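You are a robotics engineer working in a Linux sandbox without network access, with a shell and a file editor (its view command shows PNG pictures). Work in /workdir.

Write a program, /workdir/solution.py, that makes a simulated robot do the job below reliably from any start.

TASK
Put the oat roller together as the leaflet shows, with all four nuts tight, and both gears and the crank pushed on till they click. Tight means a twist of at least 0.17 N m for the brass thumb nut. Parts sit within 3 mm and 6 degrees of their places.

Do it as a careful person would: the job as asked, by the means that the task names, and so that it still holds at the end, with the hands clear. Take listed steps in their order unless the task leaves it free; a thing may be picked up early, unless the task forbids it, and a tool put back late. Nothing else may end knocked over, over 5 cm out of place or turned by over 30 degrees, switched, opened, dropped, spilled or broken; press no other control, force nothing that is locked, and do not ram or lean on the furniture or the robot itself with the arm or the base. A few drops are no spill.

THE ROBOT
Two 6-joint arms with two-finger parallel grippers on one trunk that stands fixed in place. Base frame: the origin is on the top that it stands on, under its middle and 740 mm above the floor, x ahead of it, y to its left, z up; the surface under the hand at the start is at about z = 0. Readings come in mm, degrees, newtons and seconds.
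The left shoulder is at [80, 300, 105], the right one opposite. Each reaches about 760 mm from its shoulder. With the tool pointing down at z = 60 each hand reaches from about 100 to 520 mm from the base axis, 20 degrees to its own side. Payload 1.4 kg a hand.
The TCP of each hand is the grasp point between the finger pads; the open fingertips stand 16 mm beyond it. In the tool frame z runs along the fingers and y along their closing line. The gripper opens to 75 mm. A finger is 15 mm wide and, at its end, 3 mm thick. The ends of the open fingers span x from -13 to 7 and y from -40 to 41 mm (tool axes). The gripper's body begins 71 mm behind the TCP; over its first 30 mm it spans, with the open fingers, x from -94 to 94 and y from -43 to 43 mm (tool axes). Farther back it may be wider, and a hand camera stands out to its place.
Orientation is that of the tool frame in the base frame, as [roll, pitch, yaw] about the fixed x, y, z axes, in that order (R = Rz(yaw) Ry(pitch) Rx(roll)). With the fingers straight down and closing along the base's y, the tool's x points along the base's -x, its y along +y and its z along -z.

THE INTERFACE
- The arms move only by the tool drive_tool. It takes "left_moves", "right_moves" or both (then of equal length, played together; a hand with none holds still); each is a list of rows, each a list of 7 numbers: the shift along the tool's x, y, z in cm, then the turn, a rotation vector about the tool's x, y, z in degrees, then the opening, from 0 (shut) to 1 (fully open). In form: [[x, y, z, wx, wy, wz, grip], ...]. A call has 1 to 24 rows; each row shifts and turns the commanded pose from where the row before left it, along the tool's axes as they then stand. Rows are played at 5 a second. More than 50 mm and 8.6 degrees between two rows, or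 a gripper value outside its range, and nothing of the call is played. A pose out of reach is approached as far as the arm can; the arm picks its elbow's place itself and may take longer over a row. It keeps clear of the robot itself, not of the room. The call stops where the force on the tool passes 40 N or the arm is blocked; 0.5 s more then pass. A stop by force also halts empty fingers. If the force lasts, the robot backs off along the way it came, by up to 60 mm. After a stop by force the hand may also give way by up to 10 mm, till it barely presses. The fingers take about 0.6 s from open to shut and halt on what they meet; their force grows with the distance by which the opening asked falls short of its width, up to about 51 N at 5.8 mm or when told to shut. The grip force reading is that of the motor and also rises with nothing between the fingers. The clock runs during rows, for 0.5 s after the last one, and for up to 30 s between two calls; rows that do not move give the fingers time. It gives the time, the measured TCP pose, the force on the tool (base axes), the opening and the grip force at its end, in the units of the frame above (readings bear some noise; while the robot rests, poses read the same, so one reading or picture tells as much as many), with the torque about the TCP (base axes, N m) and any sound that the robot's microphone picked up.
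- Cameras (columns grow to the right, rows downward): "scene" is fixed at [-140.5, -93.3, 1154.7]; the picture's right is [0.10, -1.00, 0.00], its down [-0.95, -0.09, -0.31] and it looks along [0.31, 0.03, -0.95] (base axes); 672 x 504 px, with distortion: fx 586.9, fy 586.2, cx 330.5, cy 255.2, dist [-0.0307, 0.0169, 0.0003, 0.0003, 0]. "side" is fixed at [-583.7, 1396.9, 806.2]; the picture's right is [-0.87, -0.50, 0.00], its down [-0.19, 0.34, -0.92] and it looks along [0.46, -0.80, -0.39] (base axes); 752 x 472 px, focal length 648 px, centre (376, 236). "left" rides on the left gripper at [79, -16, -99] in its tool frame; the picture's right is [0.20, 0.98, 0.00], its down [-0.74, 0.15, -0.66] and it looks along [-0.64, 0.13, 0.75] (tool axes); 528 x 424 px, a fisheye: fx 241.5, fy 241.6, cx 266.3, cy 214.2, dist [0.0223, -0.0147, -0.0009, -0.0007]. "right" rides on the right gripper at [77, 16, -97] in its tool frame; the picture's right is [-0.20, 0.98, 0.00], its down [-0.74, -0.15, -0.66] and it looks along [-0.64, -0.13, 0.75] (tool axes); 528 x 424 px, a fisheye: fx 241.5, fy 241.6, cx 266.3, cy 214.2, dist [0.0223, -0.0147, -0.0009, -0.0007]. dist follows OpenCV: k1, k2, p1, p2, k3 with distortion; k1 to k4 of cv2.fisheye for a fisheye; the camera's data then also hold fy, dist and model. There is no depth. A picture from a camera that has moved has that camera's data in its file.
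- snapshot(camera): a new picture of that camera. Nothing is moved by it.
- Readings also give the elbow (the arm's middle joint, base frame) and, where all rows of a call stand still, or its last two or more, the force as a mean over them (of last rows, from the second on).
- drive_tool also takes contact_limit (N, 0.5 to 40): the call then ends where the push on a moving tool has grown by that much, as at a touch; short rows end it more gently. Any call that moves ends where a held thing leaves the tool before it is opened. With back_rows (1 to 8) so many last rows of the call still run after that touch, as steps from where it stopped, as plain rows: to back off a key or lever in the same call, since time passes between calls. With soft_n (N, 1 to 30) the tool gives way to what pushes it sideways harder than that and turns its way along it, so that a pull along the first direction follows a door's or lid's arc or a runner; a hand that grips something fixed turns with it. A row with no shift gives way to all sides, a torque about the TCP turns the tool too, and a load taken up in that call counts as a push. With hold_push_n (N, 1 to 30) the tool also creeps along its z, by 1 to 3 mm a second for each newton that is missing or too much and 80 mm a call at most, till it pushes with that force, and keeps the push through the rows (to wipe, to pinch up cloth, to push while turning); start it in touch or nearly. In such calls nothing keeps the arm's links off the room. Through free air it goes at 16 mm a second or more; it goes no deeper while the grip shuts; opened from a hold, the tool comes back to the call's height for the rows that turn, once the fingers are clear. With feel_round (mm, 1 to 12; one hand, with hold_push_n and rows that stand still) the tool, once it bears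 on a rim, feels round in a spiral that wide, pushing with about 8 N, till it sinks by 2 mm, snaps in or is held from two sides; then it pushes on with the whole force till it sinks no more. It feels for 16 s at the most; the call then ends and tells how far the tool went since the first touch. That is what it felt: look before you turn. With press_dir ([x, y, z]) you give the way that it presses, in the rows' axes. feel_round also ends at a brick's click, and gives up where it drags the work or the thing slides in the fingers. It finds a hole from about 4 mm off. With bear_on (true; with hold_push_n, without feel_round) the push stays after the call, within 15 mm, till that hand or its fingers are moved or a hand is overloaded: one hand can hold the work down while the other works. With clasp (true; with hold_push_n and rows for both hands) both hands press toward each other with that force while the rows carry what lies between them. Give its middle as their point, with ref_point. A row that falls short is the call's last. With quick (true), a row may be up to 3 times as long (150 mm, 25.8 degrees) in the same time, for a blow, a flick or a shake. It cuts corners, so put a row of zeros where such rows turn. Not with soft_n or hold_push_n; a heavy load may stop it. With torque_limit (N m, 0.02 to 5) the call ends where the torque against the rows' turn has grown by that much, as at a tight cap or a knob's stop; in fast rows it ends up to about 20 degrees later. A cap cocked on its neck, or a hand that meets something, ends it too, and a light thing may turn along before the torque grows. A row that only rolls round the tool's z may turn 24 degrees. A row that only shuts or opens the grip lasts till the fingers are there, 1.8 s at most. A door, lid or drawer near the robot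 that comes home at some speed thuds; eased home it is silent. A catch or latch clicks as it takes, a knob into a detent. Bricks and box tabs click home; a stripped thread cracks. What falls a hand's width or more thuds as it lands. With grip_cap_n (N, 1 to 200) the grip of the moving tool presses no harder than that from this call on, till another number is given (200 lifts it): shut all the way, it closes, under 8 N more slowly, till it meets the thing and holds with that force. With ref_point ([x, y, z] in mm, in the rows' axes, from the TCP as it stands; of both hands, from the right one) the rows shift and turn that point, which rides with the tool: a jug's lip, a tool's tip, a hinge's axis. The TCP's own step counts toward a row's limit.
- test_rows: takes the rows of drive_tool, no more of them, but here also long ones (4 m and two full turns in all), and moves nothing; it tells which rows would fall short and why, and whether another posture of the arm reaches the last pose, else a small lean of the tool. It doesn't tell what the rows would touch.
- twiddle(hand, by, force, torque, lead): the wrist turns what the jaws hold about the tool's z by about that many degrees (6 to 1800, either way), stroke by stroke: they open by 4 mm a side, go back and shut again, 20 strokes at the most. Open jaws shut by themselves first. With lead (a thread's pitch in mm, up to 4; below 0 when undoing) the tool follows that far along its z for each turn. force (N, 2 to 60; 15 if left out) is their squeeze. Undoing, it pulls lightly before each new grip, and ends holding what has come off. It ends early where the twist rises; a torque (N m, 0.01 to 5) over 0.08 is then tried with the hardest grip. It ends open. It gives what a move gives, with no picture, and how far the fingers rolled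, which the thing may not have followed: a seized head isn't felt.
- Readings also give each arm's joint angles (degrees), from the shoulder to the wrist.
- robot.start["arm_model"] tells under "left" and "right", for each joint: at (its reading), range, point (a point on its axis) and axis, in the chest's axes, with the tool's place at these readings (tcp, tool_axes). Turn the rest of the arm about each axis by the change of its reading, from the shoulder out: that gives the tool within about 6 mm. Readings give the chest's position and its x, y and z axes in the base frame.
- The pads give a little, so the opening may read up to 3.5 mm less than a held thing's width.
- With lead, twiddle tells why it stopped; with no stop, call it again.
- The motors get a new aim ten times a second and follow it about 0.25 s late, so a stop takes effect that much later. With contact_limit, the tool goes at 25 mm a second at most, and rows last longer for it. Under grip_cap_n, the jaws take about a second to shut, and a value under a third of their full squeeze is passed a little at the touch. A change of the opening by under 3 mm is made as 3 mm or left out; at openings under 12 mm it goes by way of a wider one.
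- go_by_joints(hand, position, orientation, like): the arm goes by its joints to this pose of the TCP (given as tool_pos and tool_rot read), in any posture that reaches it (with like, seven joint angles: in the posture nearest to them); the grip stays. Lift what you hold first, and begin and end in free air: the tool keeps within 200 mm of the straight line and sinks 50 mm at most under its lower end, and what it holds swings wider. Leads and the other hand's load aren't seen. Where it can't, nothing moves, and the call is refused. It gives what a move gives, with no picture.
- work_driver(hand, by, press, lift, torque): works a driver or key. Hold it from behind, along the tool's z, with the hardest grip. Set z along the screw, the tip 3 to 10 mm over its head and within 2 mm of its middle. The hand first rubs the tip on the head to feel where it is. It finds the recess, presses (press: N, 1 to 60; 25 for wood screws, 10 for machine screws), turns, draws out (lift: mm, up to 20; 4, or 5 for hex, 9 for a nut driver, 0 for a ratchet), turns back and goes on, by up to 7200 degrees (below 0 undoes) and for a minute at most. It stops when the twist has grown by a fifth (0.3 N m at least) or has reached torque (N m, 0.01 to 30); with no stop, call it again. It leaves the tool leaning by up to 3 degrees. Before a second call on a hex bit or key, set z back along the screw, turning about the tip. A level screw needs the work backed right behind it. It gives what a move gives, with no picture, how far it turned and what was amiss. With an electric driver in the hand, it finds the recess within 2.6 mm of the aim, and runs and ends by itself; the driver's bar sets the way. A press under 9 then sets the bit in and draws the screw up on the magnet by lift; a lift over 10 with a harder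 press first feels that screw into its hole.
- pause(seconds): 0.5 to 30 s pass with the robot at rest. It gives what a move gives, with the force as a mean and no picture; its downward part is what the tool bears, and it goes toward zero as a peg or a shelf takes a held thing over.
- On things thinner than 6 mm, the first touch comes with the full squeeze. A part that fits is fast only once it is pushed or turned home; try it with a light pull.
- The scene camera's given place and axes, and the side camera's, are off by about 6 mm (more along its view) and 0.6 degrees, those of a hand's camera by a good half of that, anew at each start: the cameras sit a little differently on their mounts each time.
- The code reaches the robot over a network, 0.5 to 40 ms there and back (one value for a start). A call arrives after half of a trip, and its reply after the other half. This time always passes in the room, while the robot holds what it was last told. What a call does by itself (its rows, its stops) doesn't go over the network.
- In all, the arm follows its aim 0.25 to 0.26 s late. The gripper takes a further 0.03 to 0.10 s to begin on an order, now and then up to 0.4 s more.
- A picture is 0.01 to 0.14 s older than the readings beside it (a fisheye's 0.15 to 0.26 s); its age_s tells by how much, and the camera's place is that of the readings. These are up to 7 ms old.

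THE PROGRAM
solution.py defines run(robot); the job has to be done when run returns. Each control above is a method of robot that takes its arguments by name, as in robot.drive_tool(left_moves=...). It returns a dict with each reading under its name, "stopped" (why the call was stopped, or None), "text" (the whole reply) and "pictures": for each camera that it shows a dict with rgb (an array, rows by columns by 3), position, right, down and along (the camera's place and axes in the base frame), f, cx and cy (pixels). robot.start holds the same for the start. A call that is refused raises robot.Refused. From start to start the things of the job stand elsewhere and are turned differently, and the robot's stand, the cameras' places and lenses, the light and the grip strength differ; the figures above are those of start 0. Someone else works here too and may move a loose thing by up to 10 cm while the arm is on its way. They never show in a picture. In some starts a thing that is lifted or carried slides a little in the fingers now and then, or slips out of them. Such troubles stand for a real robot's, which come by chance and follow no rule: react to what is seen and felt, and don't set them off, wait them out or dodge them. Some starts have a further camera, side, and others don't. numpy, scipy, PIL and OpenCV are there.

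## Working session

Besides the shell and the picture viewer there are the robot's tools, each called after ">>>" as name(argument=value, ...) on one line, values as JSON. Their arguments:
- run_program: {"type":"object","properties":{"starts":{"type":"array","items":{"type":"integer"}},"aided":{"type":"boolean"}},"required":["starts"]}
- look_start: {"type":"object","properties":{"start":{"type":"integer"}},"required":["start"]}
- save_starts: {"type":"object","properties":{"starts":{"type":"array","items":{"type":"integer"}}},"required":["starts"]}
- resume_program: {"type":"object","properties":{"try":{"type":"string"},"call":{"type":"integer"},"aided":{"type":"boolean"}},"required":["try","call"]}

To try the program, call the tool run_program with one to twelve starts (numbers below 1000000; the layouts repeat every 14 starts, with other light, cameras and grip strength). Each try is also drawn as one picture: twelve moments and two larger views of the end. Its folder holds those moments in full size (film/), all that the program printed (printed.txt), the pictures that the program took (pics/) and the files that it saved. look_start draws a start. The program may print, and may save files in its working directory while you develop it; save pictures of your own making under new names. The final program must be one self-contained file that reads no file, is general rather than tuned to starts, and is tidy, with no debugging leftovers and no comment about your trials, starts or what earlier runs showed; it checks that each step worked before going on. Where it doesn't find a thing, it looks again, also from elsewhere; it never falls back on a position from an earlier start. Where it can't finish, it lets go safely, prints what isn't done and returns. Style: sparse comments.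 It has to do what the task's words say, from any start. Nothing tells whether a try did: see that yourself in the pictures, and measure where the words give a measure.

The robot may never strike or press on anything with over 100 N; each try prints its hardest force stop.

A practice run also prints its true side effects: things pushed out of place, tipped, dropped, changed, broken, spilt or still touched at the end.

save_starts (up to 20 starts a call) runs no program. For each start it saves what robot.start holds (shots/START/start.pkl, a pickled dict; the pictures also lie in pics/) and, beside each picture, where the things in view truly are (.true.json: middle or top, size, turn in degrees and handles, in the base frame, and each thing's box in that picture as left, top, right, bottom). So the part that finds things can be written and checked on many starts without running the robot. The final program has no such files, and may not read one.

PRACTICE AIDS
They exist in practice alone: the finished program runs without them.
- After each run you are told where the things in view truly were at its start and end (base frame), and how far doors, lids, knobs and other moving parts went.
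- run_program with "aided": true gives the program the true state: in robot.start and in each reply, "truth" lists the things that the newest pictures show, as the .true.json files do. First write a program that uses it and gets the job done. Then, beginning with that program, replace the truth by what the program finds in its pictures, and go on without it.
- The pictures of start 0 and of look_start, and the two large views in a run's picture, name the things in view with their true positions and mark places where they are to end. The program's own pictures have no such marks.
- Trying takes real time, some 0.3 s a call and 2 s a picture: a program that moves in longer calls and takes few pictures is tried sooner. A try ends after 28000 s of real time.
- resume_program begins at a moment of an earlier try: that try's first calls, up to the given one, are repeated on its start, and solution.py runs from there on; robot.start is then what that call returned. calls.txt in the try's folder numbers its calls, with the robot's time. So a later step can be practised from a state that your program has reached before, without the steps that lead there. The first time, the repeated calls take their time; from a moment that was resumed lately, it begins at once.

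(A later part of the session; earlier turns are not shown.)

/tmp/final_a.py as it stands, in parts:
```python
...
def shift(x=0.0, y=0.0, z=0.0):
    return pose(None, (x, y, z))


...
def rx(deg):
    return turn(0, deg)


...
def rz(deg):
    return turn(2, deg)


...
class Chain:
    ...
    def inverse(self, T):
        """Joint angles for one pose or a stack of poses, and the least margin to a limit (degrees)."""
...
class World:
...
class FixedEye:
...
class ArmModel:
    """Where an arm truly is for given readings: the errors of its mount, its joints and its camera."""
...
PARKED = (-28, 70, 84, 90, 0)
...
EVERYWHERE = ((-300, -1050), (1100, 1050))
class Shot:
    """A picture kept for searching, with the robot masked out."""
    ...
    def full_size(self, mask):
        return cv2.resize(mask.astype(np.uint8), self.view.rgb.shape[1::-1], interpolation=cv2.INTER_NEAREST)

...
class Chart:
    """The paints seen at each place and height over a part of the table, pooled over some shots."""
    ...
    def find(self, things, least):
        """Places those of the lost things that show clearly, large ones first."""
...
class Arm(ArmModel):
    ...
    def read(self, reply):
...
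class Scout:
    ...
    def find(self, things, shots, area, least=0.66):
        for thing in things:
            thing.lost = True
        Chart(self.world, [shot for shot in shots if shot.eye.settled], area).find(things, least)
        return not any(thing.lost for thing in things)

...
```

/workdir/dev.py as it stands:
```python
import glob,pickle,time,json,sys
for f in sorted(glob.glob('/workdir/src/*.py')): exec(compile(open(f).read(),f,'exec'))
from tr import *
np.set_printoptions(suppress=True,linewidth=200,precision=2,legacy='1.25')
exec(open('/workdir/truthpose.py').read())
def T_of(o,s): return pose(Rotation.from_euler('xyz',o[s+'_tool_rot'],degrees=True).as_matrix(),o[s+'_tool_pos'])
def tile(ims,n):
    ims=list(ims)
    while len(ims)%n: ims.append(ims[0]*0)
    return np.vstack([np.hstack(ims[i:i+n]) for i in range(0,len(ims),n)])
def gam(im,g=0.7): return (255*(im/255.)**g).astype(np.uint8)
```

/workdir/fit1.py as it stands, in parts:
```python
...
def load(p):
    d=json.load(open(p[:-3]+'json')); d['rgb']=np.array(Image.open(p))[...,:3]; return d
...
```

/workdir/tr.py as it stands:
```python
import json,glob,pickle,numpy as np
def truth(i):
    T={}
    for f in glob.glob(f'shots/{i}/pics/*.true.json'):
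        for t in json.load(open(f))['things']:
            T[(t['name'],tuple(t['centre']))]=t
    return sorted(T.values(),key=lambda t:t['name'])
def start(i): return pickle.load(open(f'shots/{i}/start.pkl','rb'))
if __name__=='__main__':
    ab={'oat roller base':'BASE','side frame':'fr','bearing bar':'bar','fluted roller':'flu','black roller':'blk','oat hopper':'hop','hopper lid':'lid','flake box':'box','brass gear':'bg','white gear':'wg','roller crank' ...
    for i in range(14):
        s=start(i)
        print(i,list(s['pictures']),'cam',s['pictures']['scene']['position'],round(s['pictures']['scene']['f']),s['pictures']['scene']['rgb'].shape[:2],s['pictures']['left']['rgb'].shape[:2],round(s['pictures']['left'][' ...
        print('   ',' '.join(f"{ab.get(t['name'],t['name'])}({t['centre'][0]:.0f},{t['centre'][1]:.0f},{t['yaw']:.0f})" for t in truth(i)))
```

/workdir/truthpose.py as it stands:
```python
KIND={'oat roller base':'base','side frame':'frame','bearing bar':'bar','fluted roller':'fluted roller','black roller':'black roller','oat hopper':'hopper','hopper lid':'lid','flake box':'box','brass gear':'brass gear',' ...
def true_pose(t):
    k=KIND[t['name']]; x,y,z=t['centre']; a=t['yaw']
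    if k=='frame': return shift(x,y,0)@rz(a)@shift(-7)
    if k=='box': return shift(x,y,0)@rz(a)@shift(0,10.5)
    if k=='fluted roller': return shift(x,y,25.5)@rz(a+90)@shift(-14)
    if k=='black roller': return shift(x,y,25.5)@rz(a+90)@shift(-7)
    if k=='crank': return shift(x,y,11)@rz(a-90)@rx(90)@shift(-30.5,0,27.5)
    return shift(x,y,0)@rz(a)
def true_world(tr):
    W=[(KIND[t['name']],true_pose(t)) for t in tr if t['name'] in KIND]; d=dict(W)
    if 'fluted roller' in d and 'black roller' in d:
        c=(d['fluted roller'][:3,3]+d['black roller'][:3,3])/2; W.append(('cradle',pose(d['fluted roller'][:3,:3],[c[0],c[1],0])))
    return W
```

>>> run_program(starts=[149,152,154,155,156,157,159,160,161,162,165,167])

```text
start 149: the program ran to its end; ended at 1808 s after 984 calls; force stops 0; side effects: none; picture: runs/037_start149/film.png
truly, at the start (base frame, mm): oat roller base middle [326.0, -174.0, 62.0], turned 47.0 degrees; side frame middle [182.0, -135.0, 41.0], turned 143.0 degrees; bearing bar middle [111.0, 118.0, 11.0], turned 112.0 degrees; side frame middle [152.0, 21.0, 41.0], turned 99.0 degrees; bearing bar middle [-33.0, 142.0, 11.0], turned 92.0 degrees; fluted roller middle [496.0, -417.0, 26.0], turned -102.0 degrees; black roller middle [501.0, -357.0, 26.0], turned -102.0 degrees; oat hopper middle [586.0, -119.0, 38.0], turned 56.0 degrees; hopper lid middle [696.0, -259.0, 17.0], turned -120.0 degrees; flake box middle [470.0, -24.0, 20.0], turned 129.0 degrees; brass gear middle [399.0, -307.0, 6.0], turned 88.0 degrees; white gear middle [511.0, -211.0, 6.0], turned 2.0 degrees; roller crank middle [720.0, -446.0, 11.0], turned 10.0 degrees; brass thumb nut middle [348.0, 155.0, 8.0], turned 108.0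 degrees; brass thumb nut middle [261.0, 263.0, 8.0], turned 36.0 degrees; brass thumb nut middle [348.0, 57.0, 8.0], turned -180.0 degrees
truly, at the end (base frame, mm): oat roller base middle [365.0, -63.0, 62.0], turned 179.0 degrees; side frame middle [320.0, -62.0, 61.0], turned 180.0 degrees; bearing bar middle [327.0, -64.0, 112.0], turned 0.0 degrees; side frame middle [410.0, -63.0, 61.0], turned -1.0 degrees; bearing bar middle [404.0, -64.0, 112.0], turned -1.0 degrees; fluted roller middle [352.0, -46.0, 96.0], turned 89.0 degrees; black roller middle [359.0, -79.0, 96.0], turned 89.0 degrees; oat hopper middle [365.0, -64.0, 150.0], turned -1.0 degrees; hopper lid middle [364.0, -64.0, 198.0], turned -1.0 degrees; flake box middle [364.0, -55.0, 40.0], turned 179.0 degrees; brass gear middle [311.0, -46.0, 96.0], turned -91.0 degrees; white gear middle [311.0, -79.0, 96.0], turned 89.0 degrees; roller crank middle [273.0, -49.0, 69.0], turned -90.0 degrees; brass thumb nut middle [403.0, -106.0, 119.0], turned 64.0 degrees; brass thumb nut middle [404.0, -22.0, 119.0], turned -74.0 degrees; brass thumb nut middle [326.0, -21.0, 119.0], turned 135.0 degrees
Trying again: the brass gear is not where it was
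Trying again: a pose is out of reach
Not done: the crank does not hang straight

start 152: the program ran to its end; ended at 1938 s after 1035 calls; force stops 0; side effects: none; picture: runs/037_start152/film.png
truly, at the start (base frame, mm): oat roller base middle [338.0, -169.0, 62.0], turned -45.0 degrees; side frame middle [171.0, -228.0, 41.0], turned -54.0 degrees; bearing bar middle [-34.0, 127.0, 11.0], turned 62.0 degrees; side frame middle [223.0, -15.0, 41.0], turned -97.0 degrees; bearing bar middle [315.0, 139.0, 11.0], turned 18.0 degrees; fluted roller middle [493.0, -412.0, 26.0], turned -106.0 degrees; black roller middle [502.0, -352.0, 26.0], turned -106.0 degrees; oat hopper middle [295.0, -383.0, 38.0], turned -138.0 degrees; hopper lid middle [767.0, -161.0, 17.0], turned -80.0 degrees; flake box middle [501.0, -120.0, 20.0], turned 25.0 degrees; brass gear middle [789.0, -500.0, 6.0], turned -153.0 degrees; white gear middle [772.0, -384.0, 6.0], turned 108.0 degrees; roller crank middle [619.0, -583.0, 11.0], turned 52.0 degrees; brass thumb nut middle [129.0, 226.0, 8.0], turned -2.0 degrees; brass thumb nut middle [170.0, 116.0, 8.0], turned -143.0 degrees; brass thumb nut middle [421.0, 26.0, 8.0], turned -109.0 degrees
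truly, at the end (base frame, mm): oat roller base middle [357.0, -60.0, 62.0], turned -172.0 degrees; side frame middle [402.0, -53.0, 61.0], turned 8.0 degrees; bearing bar middle [319.0, -64.0, 112.0], turned -172.0 degrees; side frame middle [312.0, -65.0, 61.0], turned -172.0 degrees; bearing bar middle [396.0, -55.0, 112.0], turned 7.0 degrees; fluted roller middle [342.0, -45.0, 96.0], turned 98.0 degrees; black roller middle [353.0, -75.0, 96.0], turned 98.0 degrees; oat hopper middle [358.0, -59.0, 150.0], turned -174.0 degrees; hopper lid middle [359.0, -60.0, 198.0], turned 6.0 degrees; flake box middle [356.0, -52.0, 40.0], turned -172.0 degrees; brass gear middle [301.0, -51.0, 96.0], turned 98.0 degrees; white gear middle [304.0, -82.0, 96.0], turned -82.0 degrees; roller crank middle [263.0, -56.0, 69.0], turned 96.0 degrees; brass thumb nut middle [390.0, -13.0, 119.0], turned -96.0 degrees; brass thumb nut middle [401.0, -96.0, 119.0], turned 168.0 degrees; brass thumb nut middle [313.0, -23.0, 119.0], turned 138.0 degrees
Not done: the white gear was not heard to click

start 154: the program ran to its end; ended at 717 s after 234 calls; force stops 0; side effects: none; picture: runs/037_start154/film.png
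truly, at the start (base frame, mm): oat roller base middle [205.0, -101.0, 62.0], turned 3.0 degrees; side frame middle [300.0, 202.0, 41.0], turned -70.0 degrees; bearing bar middle [394.0, 218.0, 11.0], turned -4.0 degrees; side frame middle [124.0, 23.0, 41.0], turned 73.0 degrees; bearing bar middle [230.0, 408.0, 11.0], turned -134.0 degrees; fluted roller middle [275.0, -310.0, 26.0], turned -169.0 degrees; black roller middle [333.0, -292.0, 26.0], turned -169.0 degrees; oat hopper middle [429.0, -135.0, 38.0], turned 166.0 degrees; hopper lid middle [290.0, -485.0, 17.0], turned -42.0 degrees; flake box middle [473.0, 33.0, 20.0], turned -166.0 degrees; brass gear middle [190.0, -245.0, 6.0], turned 75.0 degrees; white gear middle [477.0, -321.0, 6.0], turned 146.0 degrees; roller crank middle [127.0, -444.0, 11.0], turned 2.0 degrees; brass thumb nut middle [343.0, 98.0, 8.0], turned 111.0 degrees; brass thumb nut middle [253.0, 102.0, 8.0], turned 91.0 degrees; brass thumb nut middle [256.0, 324.0, 8.0], turned 29.0 degrees
truly, at the end (base frame, mm): oat roller base middle [205.0, -101.0, 62.0], turned 3.0 degrees; side frame middle [300.0, 202.0, 41.0], turned -70.0 degrees; bearing bar middle [394.0, 218.0, 11.0], turned -4.0 degrees; side frame middle [124.0, 23.0, 41.0], turned 73.0 degrees; bearing bar middle [230.0, 408.0, 11.0], turned -134.0 degrees; fluted roller middle [275.0, -310.0, 26.0], turned -169.0 degrees; black roller middle [333.0, -292.0, 26.0], turned -169.0 degrees; oat hopper middle [429.0, -135.0, 38.0], turned 166.0 degrees; hopper lid middle [290.0, -485.0, 17.0], turned -42.0 degrees; flake box middle [473.0, 33.0, 20.0], turned -166.0 degrees; brass gear middle [190.0, -245.0, 6.0], turned 75.0 degrees; white gear middle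 [477.0, -321.0, 6.0], turned 146.0 degrees; roller crank middle [127.0, -444.0, 11.0], turned 2.0 degrees; brass thumb nut middle [343.0, 98.0, 8.0], turned 111.0 degrees; brass thumb nut middle [253.0, 102.0, 8.0], turned 91.0 degrees; brass thumb nut middle [256.0, 324.0, 8.0], turned 29.0 degrees
Trying again: not found: base, leaflet, lid, hopper, frame, frame, cradle, fluted roller, black roller, box, crank, bar, bar, white gear, brass gear, nut, nut, nut, nut
Trying again: not found: base, leaflet, lid, hopper, frame, frame, cradle, fluted roller, black roller, box, crank, bar, bar, white gear, brass gear, nut, nut, nut, nut
Trying again: not found: base, leaflet, lid, hopper, frame, frame, cradle, fluted roller, black roller, box, crank, bar, bar, white gear, brass gear, nut, nut, nut, nut
Trying again: not found: base, leaflet, lid, hopper, frame, frame, cradle, fluted roller, black roller, box, crank, bar, bar, white gear, brass gear, nut, nut, nut, nut
Trying again: not found: base, leaflet, lid, hopper, frame, frame, cradle, fluted roller, black roller, box, crank, bar, bar, white gear, brass gear, nut, nut, nut, nut
Trying again: not found: base, leaflet, lid, hopper, frame, frame, cradle, fluted roller, black roller, box, crank, bar, bar, white gear, brass gear, nut, nut, nut, nut
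Stopped: not found: base, leaflet, lid, hopper, frame, frame, cradle, fluted roller, black roller, box, crank, bar, bar, white gear, brass gear, nut, nut, nut, nut
Not done: a frame is not fitted; a frame is not fitted; a box is not fitted; a fluted roller is not fitted; a black roller is not fitted; a bar is not fitted; a bar is not fitted; a nut is not fitted; a nut is not fitted; a nut is not fitted; a nut is not fitted; a white gear is not fitted; a brass gear is not fitted; a crank is not fitted; a hopper is not fitted; a lid is not fitted

start 155: the program ran to its end; ended at 1574 s after 801 calls; force stops 0; side effects: none; picture: runs/037_start155/film.png
truly, at the start (base frame, mm): oat roller base middle [343.0, 227.0, 62.0], turned -125.0 degrees; side frame middle [523.0, 149.0, 41.0], turned -133.0 degrees; bearing bar middle [589.0, 205.0, 11.0], turned 48.0 degrees; side frame middle [653.0, 359.0, 41.0], turned -40.0 degrees; bearing bar middle [304.0, 498.0, 11.0], turned 7.0 degrees; fluted roller middle [112.0, 68.0, 26.0], turned 131.0 degrees; black roller middle [157.0, 27.0, 26.0], turned 131.0 degrees; oat hopper middle [334.0, -85.0, 38.0], turned 122.0 degrees; hopper lid middle [215.0, -257.0, 17.0], turned -114.0 degrees; flake box middle [454.0, 33.0, 20.0], turned 172.0 degrees; brass gear middle [51.0, 91.0, 6.0], turned -161.0 degrees; white gear middle [-56.0, -104.0, 6.0], turned 1.0 degrees; roller crank middle [51.0, -141.0, 11.0], turned -37.0 degrees; brass thumb nut middle [585.0, 423.0, 8.0], turned 36.0 degrees; brass thumb nut middle [681.0, 239.0, 8.0], turned -45.0 degrees; brass thumb nut middle [387.0, 394.0, 8.0], turned 23.0 degrees
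truly, at the end (base frame, mm): oat roller base middle [373.0, 64.0, 62.0], turned -166.0 degrees; side frame middle [330.0, 54.0, 61.0], turned -166.0 degrees; bearing bar middle [410.0, 74.0, 112.0], turned 14.0 degrees; side frame middle [417.0, 74.0, 61.0], turned 14.0 degrees; bearing bar middle [337.0, 54.0, 112.0], turned 14.0 degrees; fluted roller middle [357.0, 76.0, 96.0], turned 104.0 degrees; black roller middle [371.0, 47.0, 96.0], turned 104.0 degrees; oat hopper middle [373.0, 65.0, 150.0], turned -165.0 degrees; hopper lid middle [374.0, 66.0, 198.0], turned 15.0 degrees; flake box middle [370.0, 72.0, 40.0], turned -166.0 degrees; brass gear middle [317.0, 67.0, 96.0], turned 104.0 degrees; white gear middle [325.0, 36.0, 96.0], turned -76.0 degrees; roller crank middle [280.0, 57.0, 69.0], turned -76.0 degrees; brass thumb nut middle [401.0, 114.0, 119.0], turned -67.0 degrees; brass thumb nut middle [421.0, 33.0, 119.0], turned -113.0 degrees; brass thumb nut middle [325.0, 95.0, 119.0], turned -34.0 degrees
Trying again: the right arm was stopped on its way: out of reach
The oat roller is put together.

start 156: the program ran to its end; ended at 1719 s after 865 calls; force stops 0; side effects: none; picture: runs/037_start156/film.png
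truly, at the start (base frame, mm): oat roller base middle [230.0, -333.0, 62.0], turned -63.0 degrees; side frame middle [411.0, -301.0, 41.0], turned 164.0 degrees; bearing bar middle [491.0, 61.0, 11.0], turned -33.0 degrees; side frame middle [162.0, -134.0, 41.0], turned 101.0 degrees; bearing bar middle [190.0, -7.0, 11.0], turned -65.0 degrees; fluted roller middle [274.0, -544.0, 26.0], turned 172.0 degrees; black roller middle [334.0, -545.0, 26.0], turned 172.0 degrees; oat hopper middle [528.0, -543.0, 38.0], turned 63.0 degrees; hopper lid middle [464.0, -728.0, 17.0], turned 178.0 degrees; flake box middle [448.0, -84.0, 20.0], turned 50.0 degrees; brass gear middle [54.0, -605.0, 6.0], turned -77.0 degrees; white gear middle [103.0, -523.0, 6.0], turned -141.0 degrees; roller crank middle [206.0, -777.0, 11.0], turned 5.0 degrees; brass thumb nut middle [300.0, -186.0, 8.0], turned -15.0 degrees; brass thumb nut middle [330.0, -20.0, 8.0], turned 141.0 degrees; brass thumb nut middle [157.0, 86.0, 8.0], turned 179.0 degrees
truly, at the end (base frame, mm): oat roller base middle [336.0, 78.0, 62.0], turned -155.0 degrees; side frame middle [295.0, 59.0, 61.0], turned -155.0 degrees; bearing bar middle [301.0, 63.0, 112.0], turned 25.0 degrees; side frame middle [377.0, 98.0, 61.0], turned 25.0 degrees; bearing bar middle [372.0, 96.0, 112.0], turned -155.0 degrees; fluted roller middle [318.0, 87.0, 96.0], turned 115.0 degrees; black roller middle [337.0, 62.0, 96.0], turned 115.0 degrees; oat hopper middle [336.0, 80.0, 150.0], turned -155.0 degrees; hopper lid middle [336.0, 80.0, 198.0], turned -155.0 degrees; flake box middle [334.0, 86.0, 40.0], turned -155.0 degrees; brass gear middle [281.0, 70.0, 96.0], turned 115.0 degrees; white gear middle [294.0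, 41.0, 96.0], turned -65.0 degrees; roller crank middle [247.0, 53.0, 69.0], turned -64.0 degrees; brass thumb nut middle [389.0, 57.0, 119.0], turned -33.0 degrees; brass thumb nut middle [354.0, 133.0, 119.0], turned 148.0 degrees; brass thumb nut middle [283.0, 100.0, 119.0], turned -167.0 degrees
The oat roller is put together.

start 157: the program ran to its end; ended at 2851 s after 1435 calls; force stops 0; side effects: none; picture: runs/037_start157/film.png
truly, at the start (base frame, mm): oat roller base middle [371.0, -335.0, 62.0], turned 164.0 degrees; side frame middle [186.0, -350.0, 41.0], turned 126.0 degrees; bearing bar middle [456.0, 66.0, 11.0], turned 79.0 degrees; side frame middle [130.0, -116.0, 41.0], turned -37.0 degrees; bearing bar middle [298.0, -109.0, 11.0], turned -16.0 degrees; fluted roller middle [251.0, -536.0, 26.0], turned 168.0 degrees; black roller middle [311.0, -542.0, 26.0], turned 168.0 degrees; oat hopper middle [421.0, -506.0, 38.0], turned 13.0 degrees; hopper lid middle [600.0, -564.0, 17.0], turned -8.0 degrees; flake box middle [440.0, -118.0, 20.0], turned 157.0 degrees; brass gear middle [102.0, -506.0, 6.0], turned 124.0 degrees; white gear middle [424.0, -619.0, 6.0], turned -175.0 degrees; roller crank middle [338.0, -805.0, 11.0], turned -13.0 degrees; brass thumb nut middle [330.0, 28.0, 8.0], turned 180.0 degrees; brass thumb nut middle [151.0, -253.0, 8.0], turned -53.0 degrees; brass thumb nut middle [337.0, 144.0, 8.0], turned -15.0 degrees
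truly, at the end (base frame, mm): oat roller base middle [378.0, -14.0, 62.0], turned -156.0 degrees; side frame middle [336.0, -31.0, 61.0], turned -156.0 degrees; bearing bar middle [343.0, -30.0, 112.0], turned 24.0 degrees; side frame middle [419.0, 5.0, 61.0], turned 24.0 degrees; bearing bar middle [413.0, 2.0, 112.0], turned -156.0 degrees; fluted roller middle [359.0, -3.0, 96.0], turned -66.0 degrees; black roller middle [378.0, -30.0, 96.0], turned 114.0 degrees; oat hopper middle [421.0, -506.0, 38.0], turned 13.0 degrees; hopper lid middle [600.0, -564.0, 17.0], turned -8.0 degrees; flake box middle [374.0, -7.0, 40.0], turned -156.0 degrees; brass gear middle [120.0, -504.0, 6.0], turned 14.0 degrees; white gear middle [424.0, -619.0, 6.0], turned -175.0 degrees; roller crank middle [338.0, -805.0, 11.0], turned -13.0 degrees; brass thumb nut middle [397.0, 40.0, 119.0], turned 179.0 degrees; brass thumb nut middle [151.0, -253.0, 8.0], turned -53.0 degrees; brass thumb nut middle [325.0, 9.0, 119.0], turned -86.0 degrees
Trying again: the grip on a nut failed
Trying again: the grip on a nut failed
Trying again: the grip on a nut failed
Trying again: the grip on a nut failed
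Trying again: the grip on a nut failed
Trying again: the nut does not sit right
Trying again: the nut does not go in
Trying again: the nut is not where it was
Trying again: not found: nut
Trying again: not found: nut
Stopped: not found: nut
Not done: a nut is not fitted; a white gear is not fitted; a brass gear is not fitted; a crank is not fitted; a hopper is not fitted; a lid is not fitted

start 159: the program ran to its end; ended at 1689 s after 913 calls; force stops 0; side effects: none; picture: runs/037_start159/film.png
truly, at the start (base frame, mm): oat roller base middle [322.0, -45.0, 62.0], turned -84.0 degrees; side frame middle [128.0, -88.0, 41.0], turned -92.0 degrees; bearing bar middle [193.0, 460.0, 11.0], turned 100.0 degrees; side frame middle [495.0, 232.0, 41.0], turned -171.0 degrees; bearing bar middle [375.0, 371.0, 11.0], turned 146.0 degrees; fluted roller middle [283.0, -274.0, 26.0], turned -146.0 degrees; black roller middle [329.0, -235.0, 26.0], turned -146.0 degrees; oat hopper middle [513.0, -103.0, 38.0], turned 162.0 degrees; hopper lid middle [477.0, -357.0, 17.0], turned -170.0 degrees; flake box middle [328.0, 190.0, 20.0], turned -1.0 degrees; brass gear middle [95.0, -161.0, 6.0], turned 26.0 degrees; white gear middle [309.0, -497.0, 6.0], turned 122.0 degrees; roller crank middle [173.0, -416.0, 11.0], turned 16.0 degrees; brass thumb nut middle [254.0, 171.0, 8.0], turned -136.0 degrees; brass thumb nut middle [129.0, 36.0, 8.0], turned 114.0 degrees; brass thumb nut middle [518.0, 418.0, 8.0], turned -179.0 degrees
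truly, at the end (base frame, mm): oat roller base middle [379.0, 10.0, 62.0], turned -147.0 degrees; side frame middle [341.0, -14.0, 61.0], turned -147.0 degrees; bearing bar middle [413.0, 31.0, 112.0], turned 32.0 degrees; side frame middle [417.0, 34.0, 61.0], turned 33.0 degrees; bearing bar middle [347.0, -10.0, 112.0], turned 33.0 degrees; fluted roller middle [360.0, 16.0, 96.0], turned 122.0 degrees; black roller middle [382.0, -6.0, 96.0], turned 122.0 degrees; oat hopper middle [379.0, 10.0, 150.0], turned -148.0 degrees; hopper lid middle [380.0, 10.0, 198.0], turned -148.0 degrees; flake box middle [374.0, 17.0, 40.0], turned -147.0 degrees; brass gear middle [325.0, -5.0, 96.0], turned 122.0 degrees; white gear middle [342.0, -32.0, 96.0], turned -58.0 degrees; roller crank middle [293.0, -27.0, 69.0], turned -57.0 degrees; brass thumb nut middle [435.0, -4.0, 119.0], turned -169.0 degrees; brass thumb nut middle [369.0, -46.0, 119.0], turned 33.0 degrees; brass thumb nut middle [324.0, 25.0, 119.0], turned 110.0 degrees
Trying again: the nut is not where it was
Trying again: the white gear does not go in
Trying again: the white gear does not go in
Trying again: the white gear is not where it was
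Trying again: the right hand does not get to its place
The oat roller is put together.

start 160: the program ran to its end; ended at 1701 s after 789 calls; force stops 0; side effects: none; picture: runs/037_start160/film.png
truly, at the start (base frame, mm): oat roller base middle [347.0, -382.0, 62.0], turned 145.0 degrees; side frame middle [396.0, -151.0, 41.0], turned 142.0 degrees; bearing bar middle [50.0, -97.0, 11.0], turned 106.0 degrees; side frame middle [134.0, 136.0, 41.0], turned 122.0 degrees; bearing bar middle [281.0, -95.0, 11.0], turned 38.0 degrees; fluted roller middle [459.0, -535.0, 26.0], turned -152.0 degrees; black roller middle [509.0, -501.0, 26.0], turned -152.0 degrees; oat hopper middle [466.0, -270.0, 38.0], turned -63.0 degrees; hopper lid middle [815.0, -265.0, 17.0], turned -179.0 degrees; flake box middle [370.0, 47.0, 20.0], turned -168.0 degrees; brass gear middle [557.0, -342.0, 6.0], turned 120.0 degrees; white gear middle [695.0, -644.0, 6.0], turned -35.0 degrees; roller crank middle [642.0, -552.0, 11.0], turned 40.0 degrees; brass thumb nut middle [130.0, -52.0, 8.0], turned 90.0 degrees; brass thumb nut middle [287.0, -238.0, 8.0], turned -80.0 degrees; brass thumb nut middle [231.0, 122.0, 8.0], turned 95.0 degrees
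truly, at the end (base frame, mm): oat roller base middle [377.0, -60.0, 62.0], turned -157.0 degrees; side frame middle [335.0, -78.0, 61.0], turned -157.0 degrees; bearing bar middle [412.0, -44.0, 113.0], turned -157.0 degrees; side frame middle [418.0, -42.0, 61.0], turned 23.0 degrees; bearing bar middle [342.0, -76.0, 112.0], turned 23.0 degrees; fluted roller middle [359.0, -51.0, 96.0], turned -66.0 degrees; black roller middle [378.0, -77.0, 96.0], turned 113.0 degrees; oat hopper middle [605.0, -431.0, 38.0], turned -62.0 degrees; hopper lid middle [815.0, -265.0, 17.0], turned -179.0 degrees; flake box middle [374.0, -53.0, 40.0], turned -156.0 degrees; brass gear middle [557.0, -341.0, 6.0], turned 121.0 degrees; white gear middle [695.0, -644.0, 6.0], turned -35.0 degrees; roller crank middle [642.0, -552.0, 11.0], turned 40.0 degrees; brass thumb nut middle [358.0, -114.0, 119.0], turned 46.0 degrees; brass thumb nut middle [287.0, -238.0, 8.0], turned -80.0 degrees; brass thumb nut middle [325.0, -37.0, 119.0], turned 43.0 degrees
solution.py:724: RuntimeWarning: invalid value encountered in divide
  return total / weight - 0.003 * np.sum(G * G, 1)
Trying again: the base is not where it was
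Trying again: the fluted roller slipped out of the fingers
Trying again: the grip on the nut failed
Trying again: not found: nut
Trying again: not found: nut
Trying again: the nut cannot be reached
Trying again: the nut cannot be reached
Trying again: the nut cannot be reached
Trying again: the nut cannot be reached
Trying again: the nut cannot be reached
Trying again: the nut cannot be reached
Trying again: the nut cannot be reached
Stopped: the nut cannot be reached
Not done: a nut is not fitted; a nut is not fitted; a white gear is not fitted; a brass gear is not fitted; a crank is not fitted; a hopper is not fitted; a lid is not fitted

start 161: the program ran to its end; ended at 1833 s after 951 calls; force stops 0; side effects: none; picture: runs/037_start161/film.png
truly, at the start (base frame, mm): oat roller base middle [703.0, -115.0, 62.0], turned 42.0 degrees; side frame middle [320.0, -213.0, 41.0], turned -88.0 degrees; bearing bar middle [345.0, 214.0, 11.0], turned -18.0 degrees; side frame middle [148.0, 1.0, 41.0], turned -143.0 degrees; bearing bar middle [-65.0, 127.0, 11.0], turned 33.0 degrees; fluted roller middle [557.0, -321.0, 26.0], turned -112.0 degrees; black roller middle [573.0, -262.0, 26.0], turned -112.0 degrees; oat hopper middle [424.0, -101.0, 38.0], turned 121.0 degrees; hopper lid middle [693.0, -438.0, 17.0], turned -46.0 degrees; flake box middle [449.0, 107.0, 20.0], turned -144.0 degrees; brass gear middle [456.0, -215.0, 6.0], turned -83.0 degrees; white gear middle [357.0, -358.0, 6.0], turned -174.0 degrees; roller crank middle [573.0, -528.0, 11.0], turned 38.0 degrees; brass thumb nut middle [114.0, -108.0, 8.0], turned 134.0 degrees; brass thumb nut middle [235.0, -122.0, 8.0], turned 141.0 degrees; brass thumb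 nut middle [323.0, -55.0, 8.0], turned 141.0 degrees
truly, at the end (base frame, mm): oat roller base middle [384.0, -34.0, 62.0], turned -159.0 degrees; side frame middle [426.0, -17.0, 61.0], turned 21.0 degrees; bearing bar middle [421.0, -19.0, 112.0], turned 22.0 degrees; side frame middle [342.0, -50.0, 61.0], turned -159.0 degrees; bearing bar middle [349.0, -48.0, 112.0], turned 21.0 degrees; fluted roller middle [366.0, -23.0, 96.0], turned 111.0 degrees; black roller middle [384.0, -50.0, 96.0], turned 111.0 degrees; oat hopper middle [385.0, -33.0, 150.0], turned 21.0 degrees; hopper lid middle [386.0, -33.0, 198.0], turned 21.0 degrees; flake box middle [381.0, -27.0, 40.0], turned -159.0 degrees; brass gear middle [328.0, -38.0, 96.0], turned 111.0 degrees; white gear middle [340.0, -67.0, 96.0], turned -69.0 degrees; roller crank middle [293.0, -51.0, 69.0], turned 111.0 degrees; brass thumb nut middle [333.0, -9.0, 119.0], turned 154.0 degrees; brass thumb nut middle [363.0, -87.0, 119.0], turned 117.0 degrees; brass thumb nut middle [405.0, 19.0, 119.0], turned 147.0 degrees
Trying again: a pose is out of reach
The oat roller is put together.

start 162: the program ran to its end; ended at 1877 s after 962 calls; force stops 0; side effects: none; picture: runs/037_start162/film.png
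truly, at the start (base frame, mm): oat roller base middle [239.0, -421.0, 62.0], turned 168.0 degrees; side frame middle [372.0, -182.0, 41.0], turned -29.0 degrees; bearing bar middle [163.0, 77.0, 11.0], turned -17.0 degrees; side frame middle [149.0, -104.0, 41.0], turned -29.0 degrees; bearing bar middle [92.0, -44.0, 11.0], turned -20.0 degrees; fluted roller middle [408.0, -536.0, 26.0], turned -155.0 degrees; black roller middle [459.0, -504.0, 26.0], turned -155.0 degrees; oat hopper middle [543.0, -381.0, 38.0], turned -31.0 degrees; hopper lid middle [664.0, -296.0, 17.0], turned -108.0 degrees; flake box middle [292.0, -3.0, 20.0], turned 162.0 degrees; brass gear middle [776.0, -459.0, 6.0], turned -163.0 degrees; white gear middle [721.0, -414.0, 6.0], turned 162.0 degrees; roller crank middle [693.0, -569.0, 11.0], turned 33.0 degrees; brass thumb nut middle [189.0, -164.0, 8.0], turned 86.0 degrees; brass thumb nut middle [53.0, 60.0, 8.0], turned 52.0 degrees; brass thumb nut middle [303.0, -122.0, 8.0], turned 143.0 degrees
truly, at the end (base frame, mm): oat roller base middle [351.0, -82.0, 62.0], turned 157.0 degrees; side frame middle [392.0, -100.0, 61.0], turned -23.0 degrees; bearing bar middle [316.0, -67.0, 112.0], turned -23.0 degrees; side frame middle [309.0, -65.0, 61.0], turned 157.0 degrees; bearing bar middle [387.0, -98.0, 112.0], turned -23.0 degrees; fluted roller middle [345.0, -63.0, 96.0], turned 67.0 degrees; black roller middle [339.0, -95.0, 96.0], turned 67.0 degrees; oat hopper middle [352.0, -82.0, 150.0], turned 156.0 degrees; hopper lid middle [352.0, -82.0, 198.0], turned -24.0 degrees; flake box middle [355.0, -75.0, 40.0], turned 157.0 degrees; brass gear middle [307.0, -47.0, 96.0], turned -113.0 degrees; white gear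 middle [295.0, -76.0, 96.0], turned -113.0 degrees; roller crank middle [272.0, -32.0, 69.0], turned 66.0 degrees; brass thumb nut middle [332.0, -28.0, 119.0], turned 85.0 degrees; brass thumb nut middle [370.0, -136.0, 119.0], turned 75.0 degrees; brass thumb nut middle [299.0, -105.0, 119.0], turned 125.0 degrees
Trying again: the box slipped out of the fingers
Trying again: the lid slipped out of the fingers
The oat roller is put together.

start 165: the program ran to its end; ended at 1952 s after 1075 calls; force stops 0; side effects: none; picture: runs/037_start165/film.png
truly, at the start (base frame, mm): oat roller base middle [288.0, -434.0, 62.0], turned -157.0 degrees; side frame middle [160.0, -213.0, 41.0], turned -40.0 degrees; bearing bar middle [139.0, 52.0, 11.0], turned -107.0 degrees; side frame middle [97.0, -120.0, 41.0], turned -113.0 degrees; bearing bar middle [298.0, -128.0, 11.0], turned -89.0 degrees; fluted roller middle [427.0, -568.0, 26.0], turned -162.0 degrees; black roller middle [482.0, -542.0, 26.0], turned -162.0 degrees; oat hopper middle [694.0, -324.0, 38.0], turned -145.0 degrees; hopper lid middle [764.0, -534.0, 17.0], turned 108.0 degrees; flake box middle [453.0, -271.0, 20.0], turned 108.0 degrees; brass gear middle [532.0, -408.0, 6.0], turned 120.0 degrees; white gear middle [701.0, -676.0, 6.0], turned -70.0 degrees; roller crank middle [552.0, -639.0, 11.0], turned 34.0 degrees; brass thumb nut middle [19.0, 120.0, 8.0], turned -29.0 degrees; brass thumb nut middle [399.0, -20.0, 8.0], turned -35.0 degrees; brass thumb nut middle [292.0, 122.0, 8.0], turned -176.0 degrees
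truly, at the end (base frame, mm): oat roller base middle [336.0, -74.0, 62.0], turned -172.0 degrees; side frame middle [381.0, -68.0, 61.0], turned 8.0 degrees; bearing bar middle [298.0, -80.0, 112.0], turned -172.0 degrees; side frame middle [291.0, -80.0, 61.0], turned -172.0 degrees; bearing bar middle [374.0, -68.0, 112.0], turned 8.0 degrees; fluted roller middle [321.0, -60.0, 96.0], turned 98.0 degrees; black roller middle [332.0, -90.0, 96.0], turned 98.0 degrees; oat hopper middle [336.0, -74.0, 150.0], turned -173.0 degrees; hopper lid middle [335.0, -73.0, 198.0], turned -173.0 degrees; flake box middle [335.0, -67.0, 40.0], turned -172.0 degrees; brass gear middle [280.0, -66.0, 96.0], turned -82.0 degrees; white gear middle [285.0, -97.0, 96.0], turned -82.0 degrees; roller crank middle [243.0, -71.0, 69.0], turned 97.0 degrees; brass thumb nut middle [369.0, -28.0, 119.0], turned -123.0 degrees; brass thumb nut middle [303.0, -121.0, 119.0], turned -10.0 degrees; brass thumb nut middle [292.0, -38.0, 119.0], turned 144.0 degrees
Trying again: the box is not where it was
Trying again: the hopper does not go in
The oat roller is put together.

start 167: the program ran to its end; ended at 1718 s after 875 calls; force stops 0; side effects: none; picture: runs/037_start167/film.png
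truly, at the start (base frame, mm): oat roller base middle [498.0, -59.0, 62.0], turned 46.0 degrees; side frame middle [263.0, -83.0, 41.0], turned -118.0 degrees; bearing bar middle [269.0, -317.0, 11.0], turned -127.0 degrees; side frame middle [119.0, -17.0, 41.0], turned -48.0 degrees; bearing bar middle [89.0, 105.0, 11.0], turned 144.0 degrees; fluted roller middle [455.0, -325.0, 26.0], turned -118.0 degrees; black roller middle [477.0, -269.0, 26.0], turned -118.0 degrees; oat hopper middle [684.0, -110.0, 38.0], turned 40.0 degrees; hopper lid middle [742.0, -273.0, 17.0], turned 1.0 degrees; flake box middle [389.0, 45.0, 20.0], turned 142.0 degrees; brass gear middle [555.0, -212.0, 6.0], turned 144.0 degrees; white gear middle [323.0, -260.0, 6.0], turned -14.0 degrees; roller crank middle [760.0, -437.0, 11.0], turned 54.0 degrees; brass thumb nut middle [166.0, -163.0, 8.0], turned -11.0 degrees; brass thumb nut middle [188.0, 325.0, 8.0], turned 95.0 degrees; brass thumb nut middle [189.0, 65.0, 8.0], turned 16.0 degrees
truly, at the end (base frame, mm): oat roller base middle [374.0, 29.0, 62.0], turned -159.0 degrees; side frame middle [332.0, 13.0, 61.0], turned -159.0 degrees; bearing bar middle [410.0, 41.0, 112.0], turned 21.0 degrees; side frame middle [417.0, 44.0, 61.0], turned 21.0 degrees; bearing bar middle [339.0, 15.0, 112.0], turned 21.0 degrees; fluted roller middle [357.0, 39.0, 96.0], turned 110.0 degrees; black roller middle [374.0, 12.0, 96.0], turned 110.0 degrees; oat hopper middle [374.0, 29.0, 150.0], turned 20.0 degrees; hopper lid middle [375.0, 29.0, 198.0], turned 20.0 degrees; flake box middle [372.0, 37.0, 40.0], turned -159.0 degrees; brass gear middle [318.0, 25.0, 96.0], turned -70.0 degrees; white gear middle [329.0,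 -5.0, 96.0], turned 110.0 degrees; roller crank middle [283.0, 11.0, 69.0], turned -69.0 degrees; brass thumb nut middle [396.0, 82.0, 119.0], turned 16.0 degrees; brass thumb nut middle [426.0, 3.0, 119.0], turned -171.0 degrees; brass thumb nut middle [353.0, -24.0, 119.0], turned -21.0 degrees
The oat roller is put together.
```

```bash
cd /workdir; ls runs/037_start154 runs/037_start154/pics | head -30; cat mont.py; cat runs/037_start154/printed.txt | cut -c1-100 | head -3; head -30 runs/037_start154/calls.txt
```

```text
runs/037_start154:
calls.txt
film
film.png
pics
printed.txt
solution.py

runs/037_start154/pics:
000_left.json
000_left.png
000_right.json
000_right.png
000_scene.json
000_scene.png
000_side.json
000_side.png
004_scene.json
004_scene.png
007_left.json
007_left.png
009_left.json
009_left.png
012_left.json
012_left.png
016_right.json
016_right.png
019_right.json
019_right.png
021_right.json
import sys, cv2, numpy as np
# mont.py DIR cols scale n1 n2 ... [crop=x0,y0,x1,y1]
d, cols, sc = sys.argv[1], int(sys.argv[2]), float(sys.argv[3])
crop = next((list(map(int, a[5:].split(','))) for a in sys.argv[4:] if a.startswith('crop=')), None)
ims = []
for n in sys.argv[4:]:
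    if n.startswith('crop='): continue
    dd, n = (n.split(':') if ':' in n else (d, n))
    im = cv2.imread('runs/%s/ov/%s.jpg' % (dd, n))
    if im is None: print('none', n); continue
    if crop: im = im[crop[1]:crop[3], crop[0]:crop[2]]
    im = cv2.resize(im, None, fx=sc, fy=sc, interpolation=cv2.INTER_AREA if sc < 1 else cv2.INTER_CUBIC)
    cv2.putText(im, n, (5, 20), 0, 0.7, (255, 255, 0), 2); ims.append(im)
while len(ims) % cols: ims.append(0 * ims[0])
cv2.imwrite('/tmp/m.png', np.vstack([np.hstack(ims[i:i + cols]) for i in range(0, len(ims), cols)]))
Trying again: not found: base, leaflet, lid, hopper, frame, frame, cradle, fluted roller, black roll
Trying again: not found: base, leaflet, lid, hopper, frame, frame, cradle, fluted roller, black roll
Trying again: not found: base, leaflet, lid, hopper, frame, frame, cradle, fluted roller, black roll
1 4.3 s drive_tool
2 8.3 s drive_tool
3 8.3 s snapshot
4 21.1 s drive_tool
5 21.1 s snapshot
6 24.0 s drive_tool
7 24.0 s snapshot
8 28.4 s drive_tool
9 28.4 s snapshot
10 33.5 s drive_tool
11 37.7 s drive_tool
12 37.7 s snapshot
13 40.7 s drive_tool
14 40.7 s snapshot
15 45.1 s drive_tool
16 45.1 s snapshot
17 57.6 s drive_tool
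18 61.7 s drive_tool
19 61.7 s snapshot
20 65.1 s drive_tool
21 65.1 s snapshot
22 69.9 s drive_tool
23 74.0 s drive_tool
24 74.0 s snapshot
25 77.4 s drive_tool
26 77.4 s snapshot
27 89.9 s drive_tool
28 93.0 s drive_tool
29 96.1 s drive_tool
30 96.1 s snapshot
```

View /workdir/runs/037_start154/film.png

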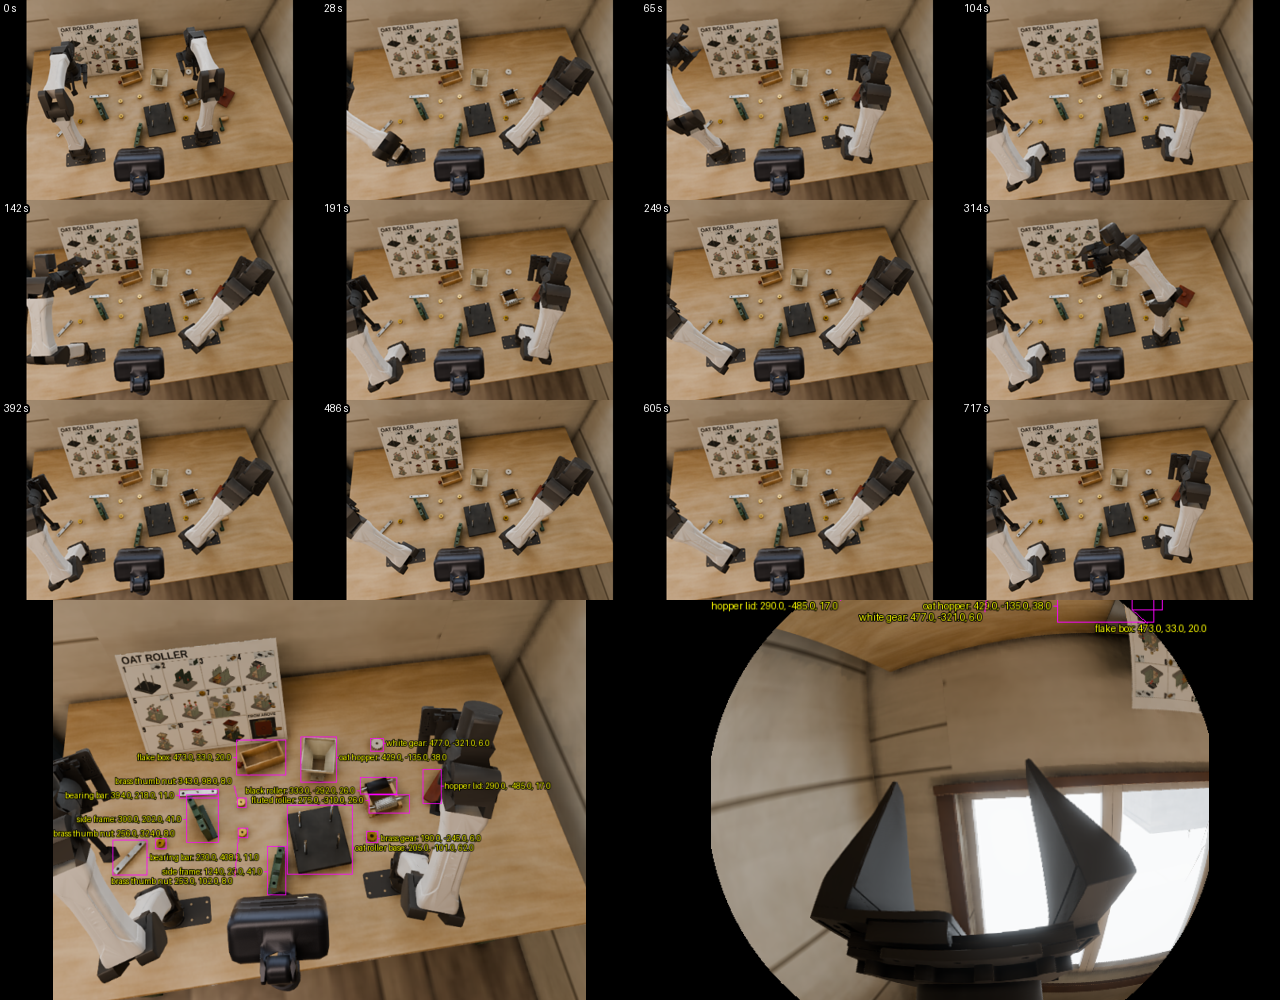

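```bash
cd /workdir; export OMP_NUM_THREADS=1 OPENBLAS_NUM_THREADS=1; cat > fy1.py <<'EOF'
exec(open('dev.py').read())
def log(*a): print(*a)
ArmModel.grip=75
def pic(d,n):
    p=json.load(open('runs/%s/pics/%s.json'%(d,n))); p['rgb']=cv2.imread('runs/%s/pics/%s.png'%(d,n))[...,::-1].copy(); return p
d='037_start154'; W=World(); arms=[ArmModel(W,s) for s in('left','right')]; P=pic(d,'000_scene'); print({k:v for k,v in P.items() if k!='rgb'}); eye=FixedEye(W,P); shots=[]
for n,q in (('000_scene',None),('004_scene',np.r_[-45.,PARKED])):
    for a,s in zip(arms,(1,-1)): a.opening=75; a.q=q if q is not None else a.chain.inverse(shift(397,298*s,132)@rz(180)@rx(180))[0]
    shots.append(Shot(W,eye,pic(d,n)))
t0=time.time(); ch=Chart(W,shots,EVERYWHERE); print(len(ch.shots)); ch.find(W.things,0.88); print([(t.kind,np.round(t.middle)) for t in W.known],time.time()-t0)
cv2.imwrite('/tmp/m.png',np.hstack([(s.view.rgb[...,::-1]*(0.4+0.6*s.full_size(~s.robot))[...,None]).astype(np.uint8) for s in shots]))
EOF
timeout 100 python3 fy1.py 2>&1 | cut -c1-600; for s in 157 160 152 149; do echo $s; ls runs/037_start$s/pics/*.png | sed 's/.*\///; s/.png//; s/_scene/S/; s/_left/L/; s/_right/R/' | sort -n | tr '\n' ' ' | cut -c1-2600; echo; done
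```

```text
{'position': [-199.9, -24.3, 1131.3], 'right': [-0.1522, -0.9884, 0.0], 'down': [-0.9016, 0.1388, -0.4097], 'along': [0.405, -0.0623, -0.9122], 'f': 549.9, 'cx': 330.5, 'cy': 255.2, 'fy': 549.2, 'dist': [-0.0307, 0.0169, 0.0003, 0.0003, 0], 'model': 'radial', 'age_s': 0.104}
0
[] 8.780893087387085
157
000L 000R 000S 000_side 004S 007L 009L 012L 016R 019R 021R 024R 025S 029R 032R 038R 040R 046R 047S 050R 052R 056R 059R 064R 065S 069L 071L 081L 083L 089L 090S 094R 096R 107R 108S 110R 112R 121R 122S 124R 126R 137R 138S 140R 142R 151R 152S 154R 156R 161R 164R 169R 170S 173L 175L 187L 188S 189S 191L 193L 199L 201L 204L 215L 216S 219R 221R 226R 229R 234R 235S 238L 240L 249L 252L 254L 262L 263S 265L 267L 273L 275L 280L 281S 284L 286L 290L 292L 294L 303L 305L 309L 310S 313R 315R 319R 322R 328R 329S 332L 334L 340L 343L 345L 357L 358S 361R 363R 369R 373R 378R 379S 382R 384R 388R 390R 392R 399R 410R 413R 418R 422L 430L 431S 434R 436R 440R 442R 444R 453R 454S 457L 459L 465L 467L 469L 480L 484R 489R 490S 492R 494R 502R 504R 506R 517R 519R 555R 556S 559L 561L 565L 567L 569L 580L 582L 612L 613S 615L 617L 624L 626L 628L 638L 640L 672L 673S 676R 678R 684R 687R 689R 699R 705R 712R 718R 728R 736R 745R 754R 756R 857R 859R 942R 944R 1026R 1028R 1112R 1114R 1155R 1157R 1159R 1172R 1174R 1176R 1186R 1188R 1190R 1203R 1205R 1207R 1219R 1221R 1223R 1225R 1234R 1237R 1240R 1245R 1246S 1248R 1250R 1254R 1257R 1259R 1269R 1276R 1286R 1294R 1304R 1313R 1318R 1328R 1335R 1346R 1356R 1366R 1369R 1374R 1375S 1378R 1380R 1382S 1383S 1385R 1387R 1390L 1392L 1394L 1397R 1399R 1401R 1404L 1406L 1409R 1411R 1415L 1417L 1421R 1423R 1424S 1425S 1427R 1429R 1431R 1434L 1436L 1438L 1441R 1443R 1445R 1447R 1449R 1452L 1454L 1456L 1459R 1461R 1463R 1466L 1468L 1471R 1474R 1478L 1480L 1484R 1486R 

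160
000L 000R 000S 000_side 004S 007L 009L 013R 016R 018R 021R 023R 024S 027R 029R 034R 037R 043R 044S 047R 049R 054R 056R 062R 063S 067L 069L 076L 078L 084L 085S 089R 091R 100R 102R 108R 109S 111R 113R 125R 126S 128R 130R 140R 143S 144S 146R 148R 152R 154R 163R 164S 167L 169L 178L 179S 180S 182L 184L 188L 190L 192L 202L 203S 205L 207L 216L 219L 224L 225S 227L 229L 235L 237L 239L 253L 254S 257R 259R 268R 272R 277R 278S 282L 284L 290L 292L 295L 307L 309L 314L 315S 318R 320R 327R 331R 336R 337S 340L 342L 346L 349S 350S 353R 355R 357R 360L 362L 369L 371L 373L 383L 391L 392S 395R 397R 405R 408R 414R 415S 418R 420R 425R 427R 429R 440R 450R 453R 460R 463L 469L 470S 473R 475R 479R 481R 483R 490R 491S 494L 496L 500L 502L 504L 517L 520L 527L 528S 532R 534R 538R 540R 542R 550R 552R 587R 588S 590R 592R 598R 600R 602R 612R 618R 623R 633R 635R 666R 667S 669R 671R 679S 680S 682R 684R 687L 689L 692R 694R 696R 699L 702R 705R 709L 714R 716R 718R 720R 723L 726L 729R 731R 733R 736L 739R 741R 746L 751R 753R 754S 755S 757R 759R 762L 764L 767R 769R 771R 774L 777R 779R 783R 785R 788L 790L 793R 795R 797R 800L 803R 805R 810L 815R 817R 818S 819S 821R 824R 826S 828S 830S 832S 834S 835S 

152
000L 000R 000S 000_side 004S 007L 009L 013R 016R 018R 021R 022S 027L 029L 034L 036L 042L 043S 046L 048L 058L 061L 066L 067S 070L 072L 076L 079L 084L 085S 087L 089L 105L 106S 109R 111R 122R 123S 125R 127R 140R 141S 142S 145L 147L 153L 155L 157L 171L 172S 175L 177L 186L 189L 195L 196S 199L 201L 205L 208L 210L 220L 221S 224R 226R 230R 234R 239R 240S 243L 245L 251L 253L 256L 263L 265L 270L 271S 274R 276R 285R 289R 291R 301R 302S 305R 307R 312R 316R 318R 329R 331R 338R 341R 348R 349S 351R 353R 357R 359R 361R 369R 370S 374L 376L 381L 384L 386L 398L 401R 403R 409R 412R 417R 418S 420R 422R 427R 429R 431R 442R 444R 488R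 489S 491R 493R 498R 500R 502R 510R 512R 549R 550S 552R 554R 560R 562R 564R 574R 576R 612R 613S 615R 617R 626R 628R 630R 640R 642R 681R 682S 685R 687R 692R 694R 696R 701R 702S 704R 706R 711R 714R 716R 726R 735R 748R 751R 753R 763R 765R 767R 777R 779R 780S 783R 785R 790R 792R 794R 799R 801R 803R 808R 810R 812R 817R 821R 826R 827S 830L 832L 838L 840L 842L 858L 859S 863R 865R 870R 872R 874R 879R 881R 883R 888R 891R 896R 897S 900R 902R 908R 910R 912R 927R 928S 930R 932R 937R 939R 941R 952R 953S 955R 957R 962R 963S 965R 967R 971R 973R 975R 983R 993R 998R 1008R 1018R 1025R 1036R 1046R 1056R 1064R 1066R 1077R 1080L 

149
000L 000R 000S 000_side 004S 007L 009L 013R 016R 018R 021R 022S 025R 027R 033R 036R 042R 043S 046R 048R 063R 064S 066R 068R 079R 080S 082R 085R 098R 099S 102L 105L 119L 120S 123R 126R 140R 141S 142S 145L 147L 153L 155L 157L 173L 174S 176L 178L 185L 188L 193L 194S 196L 198L 202L 204L 206L 217L 218S 220L 222L 228L 230L 232L 245L 248L 252L 253S 256R 258R 262R 266R 268R 275R 276S 279R 281R 288R 292R 294R 300R 303L 311L 315R 323R 324S 326R 328R 337R 339R 341R 351R 352S 354R 356R 360R 363R 365R 374R 376R 383R 384S 386R 388R 392R 394R 396R 402R 404R 434R 435S 439L 441L 447L 449L 451L 458L 460L 492L 493S 497R 499R 508R 510R 512R 523R 525R 555R 556S 559L 561L 566L 568L 570L 581L 583L 619L 620S 623R 625R 629R 632R 634R 644R 654R 664R 673R 683R 693R 707R 709R 710S 713R 715R 717S 718S 721R 724R 726R 733R 736R 738R 748R 755R 765R 776R 786R 796R 806R 808R 811R 816R 817S 819R 821R 825R 828R 830R 841R 842S 845R 847R 852R 854R 856R 861R 863R 865R 869R 872R 877R 878S 880R 882R 887R 890R 892R 901R 903R 907R 909R 913R 915R 919R 921R 926R 928R 932R 934R 938R 939S 942R 944R 951R 953R 955R 962R 963S 965R 967R 971R 974R 976R 986R 996R 1002R 1007R 1017R 1028R 
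```

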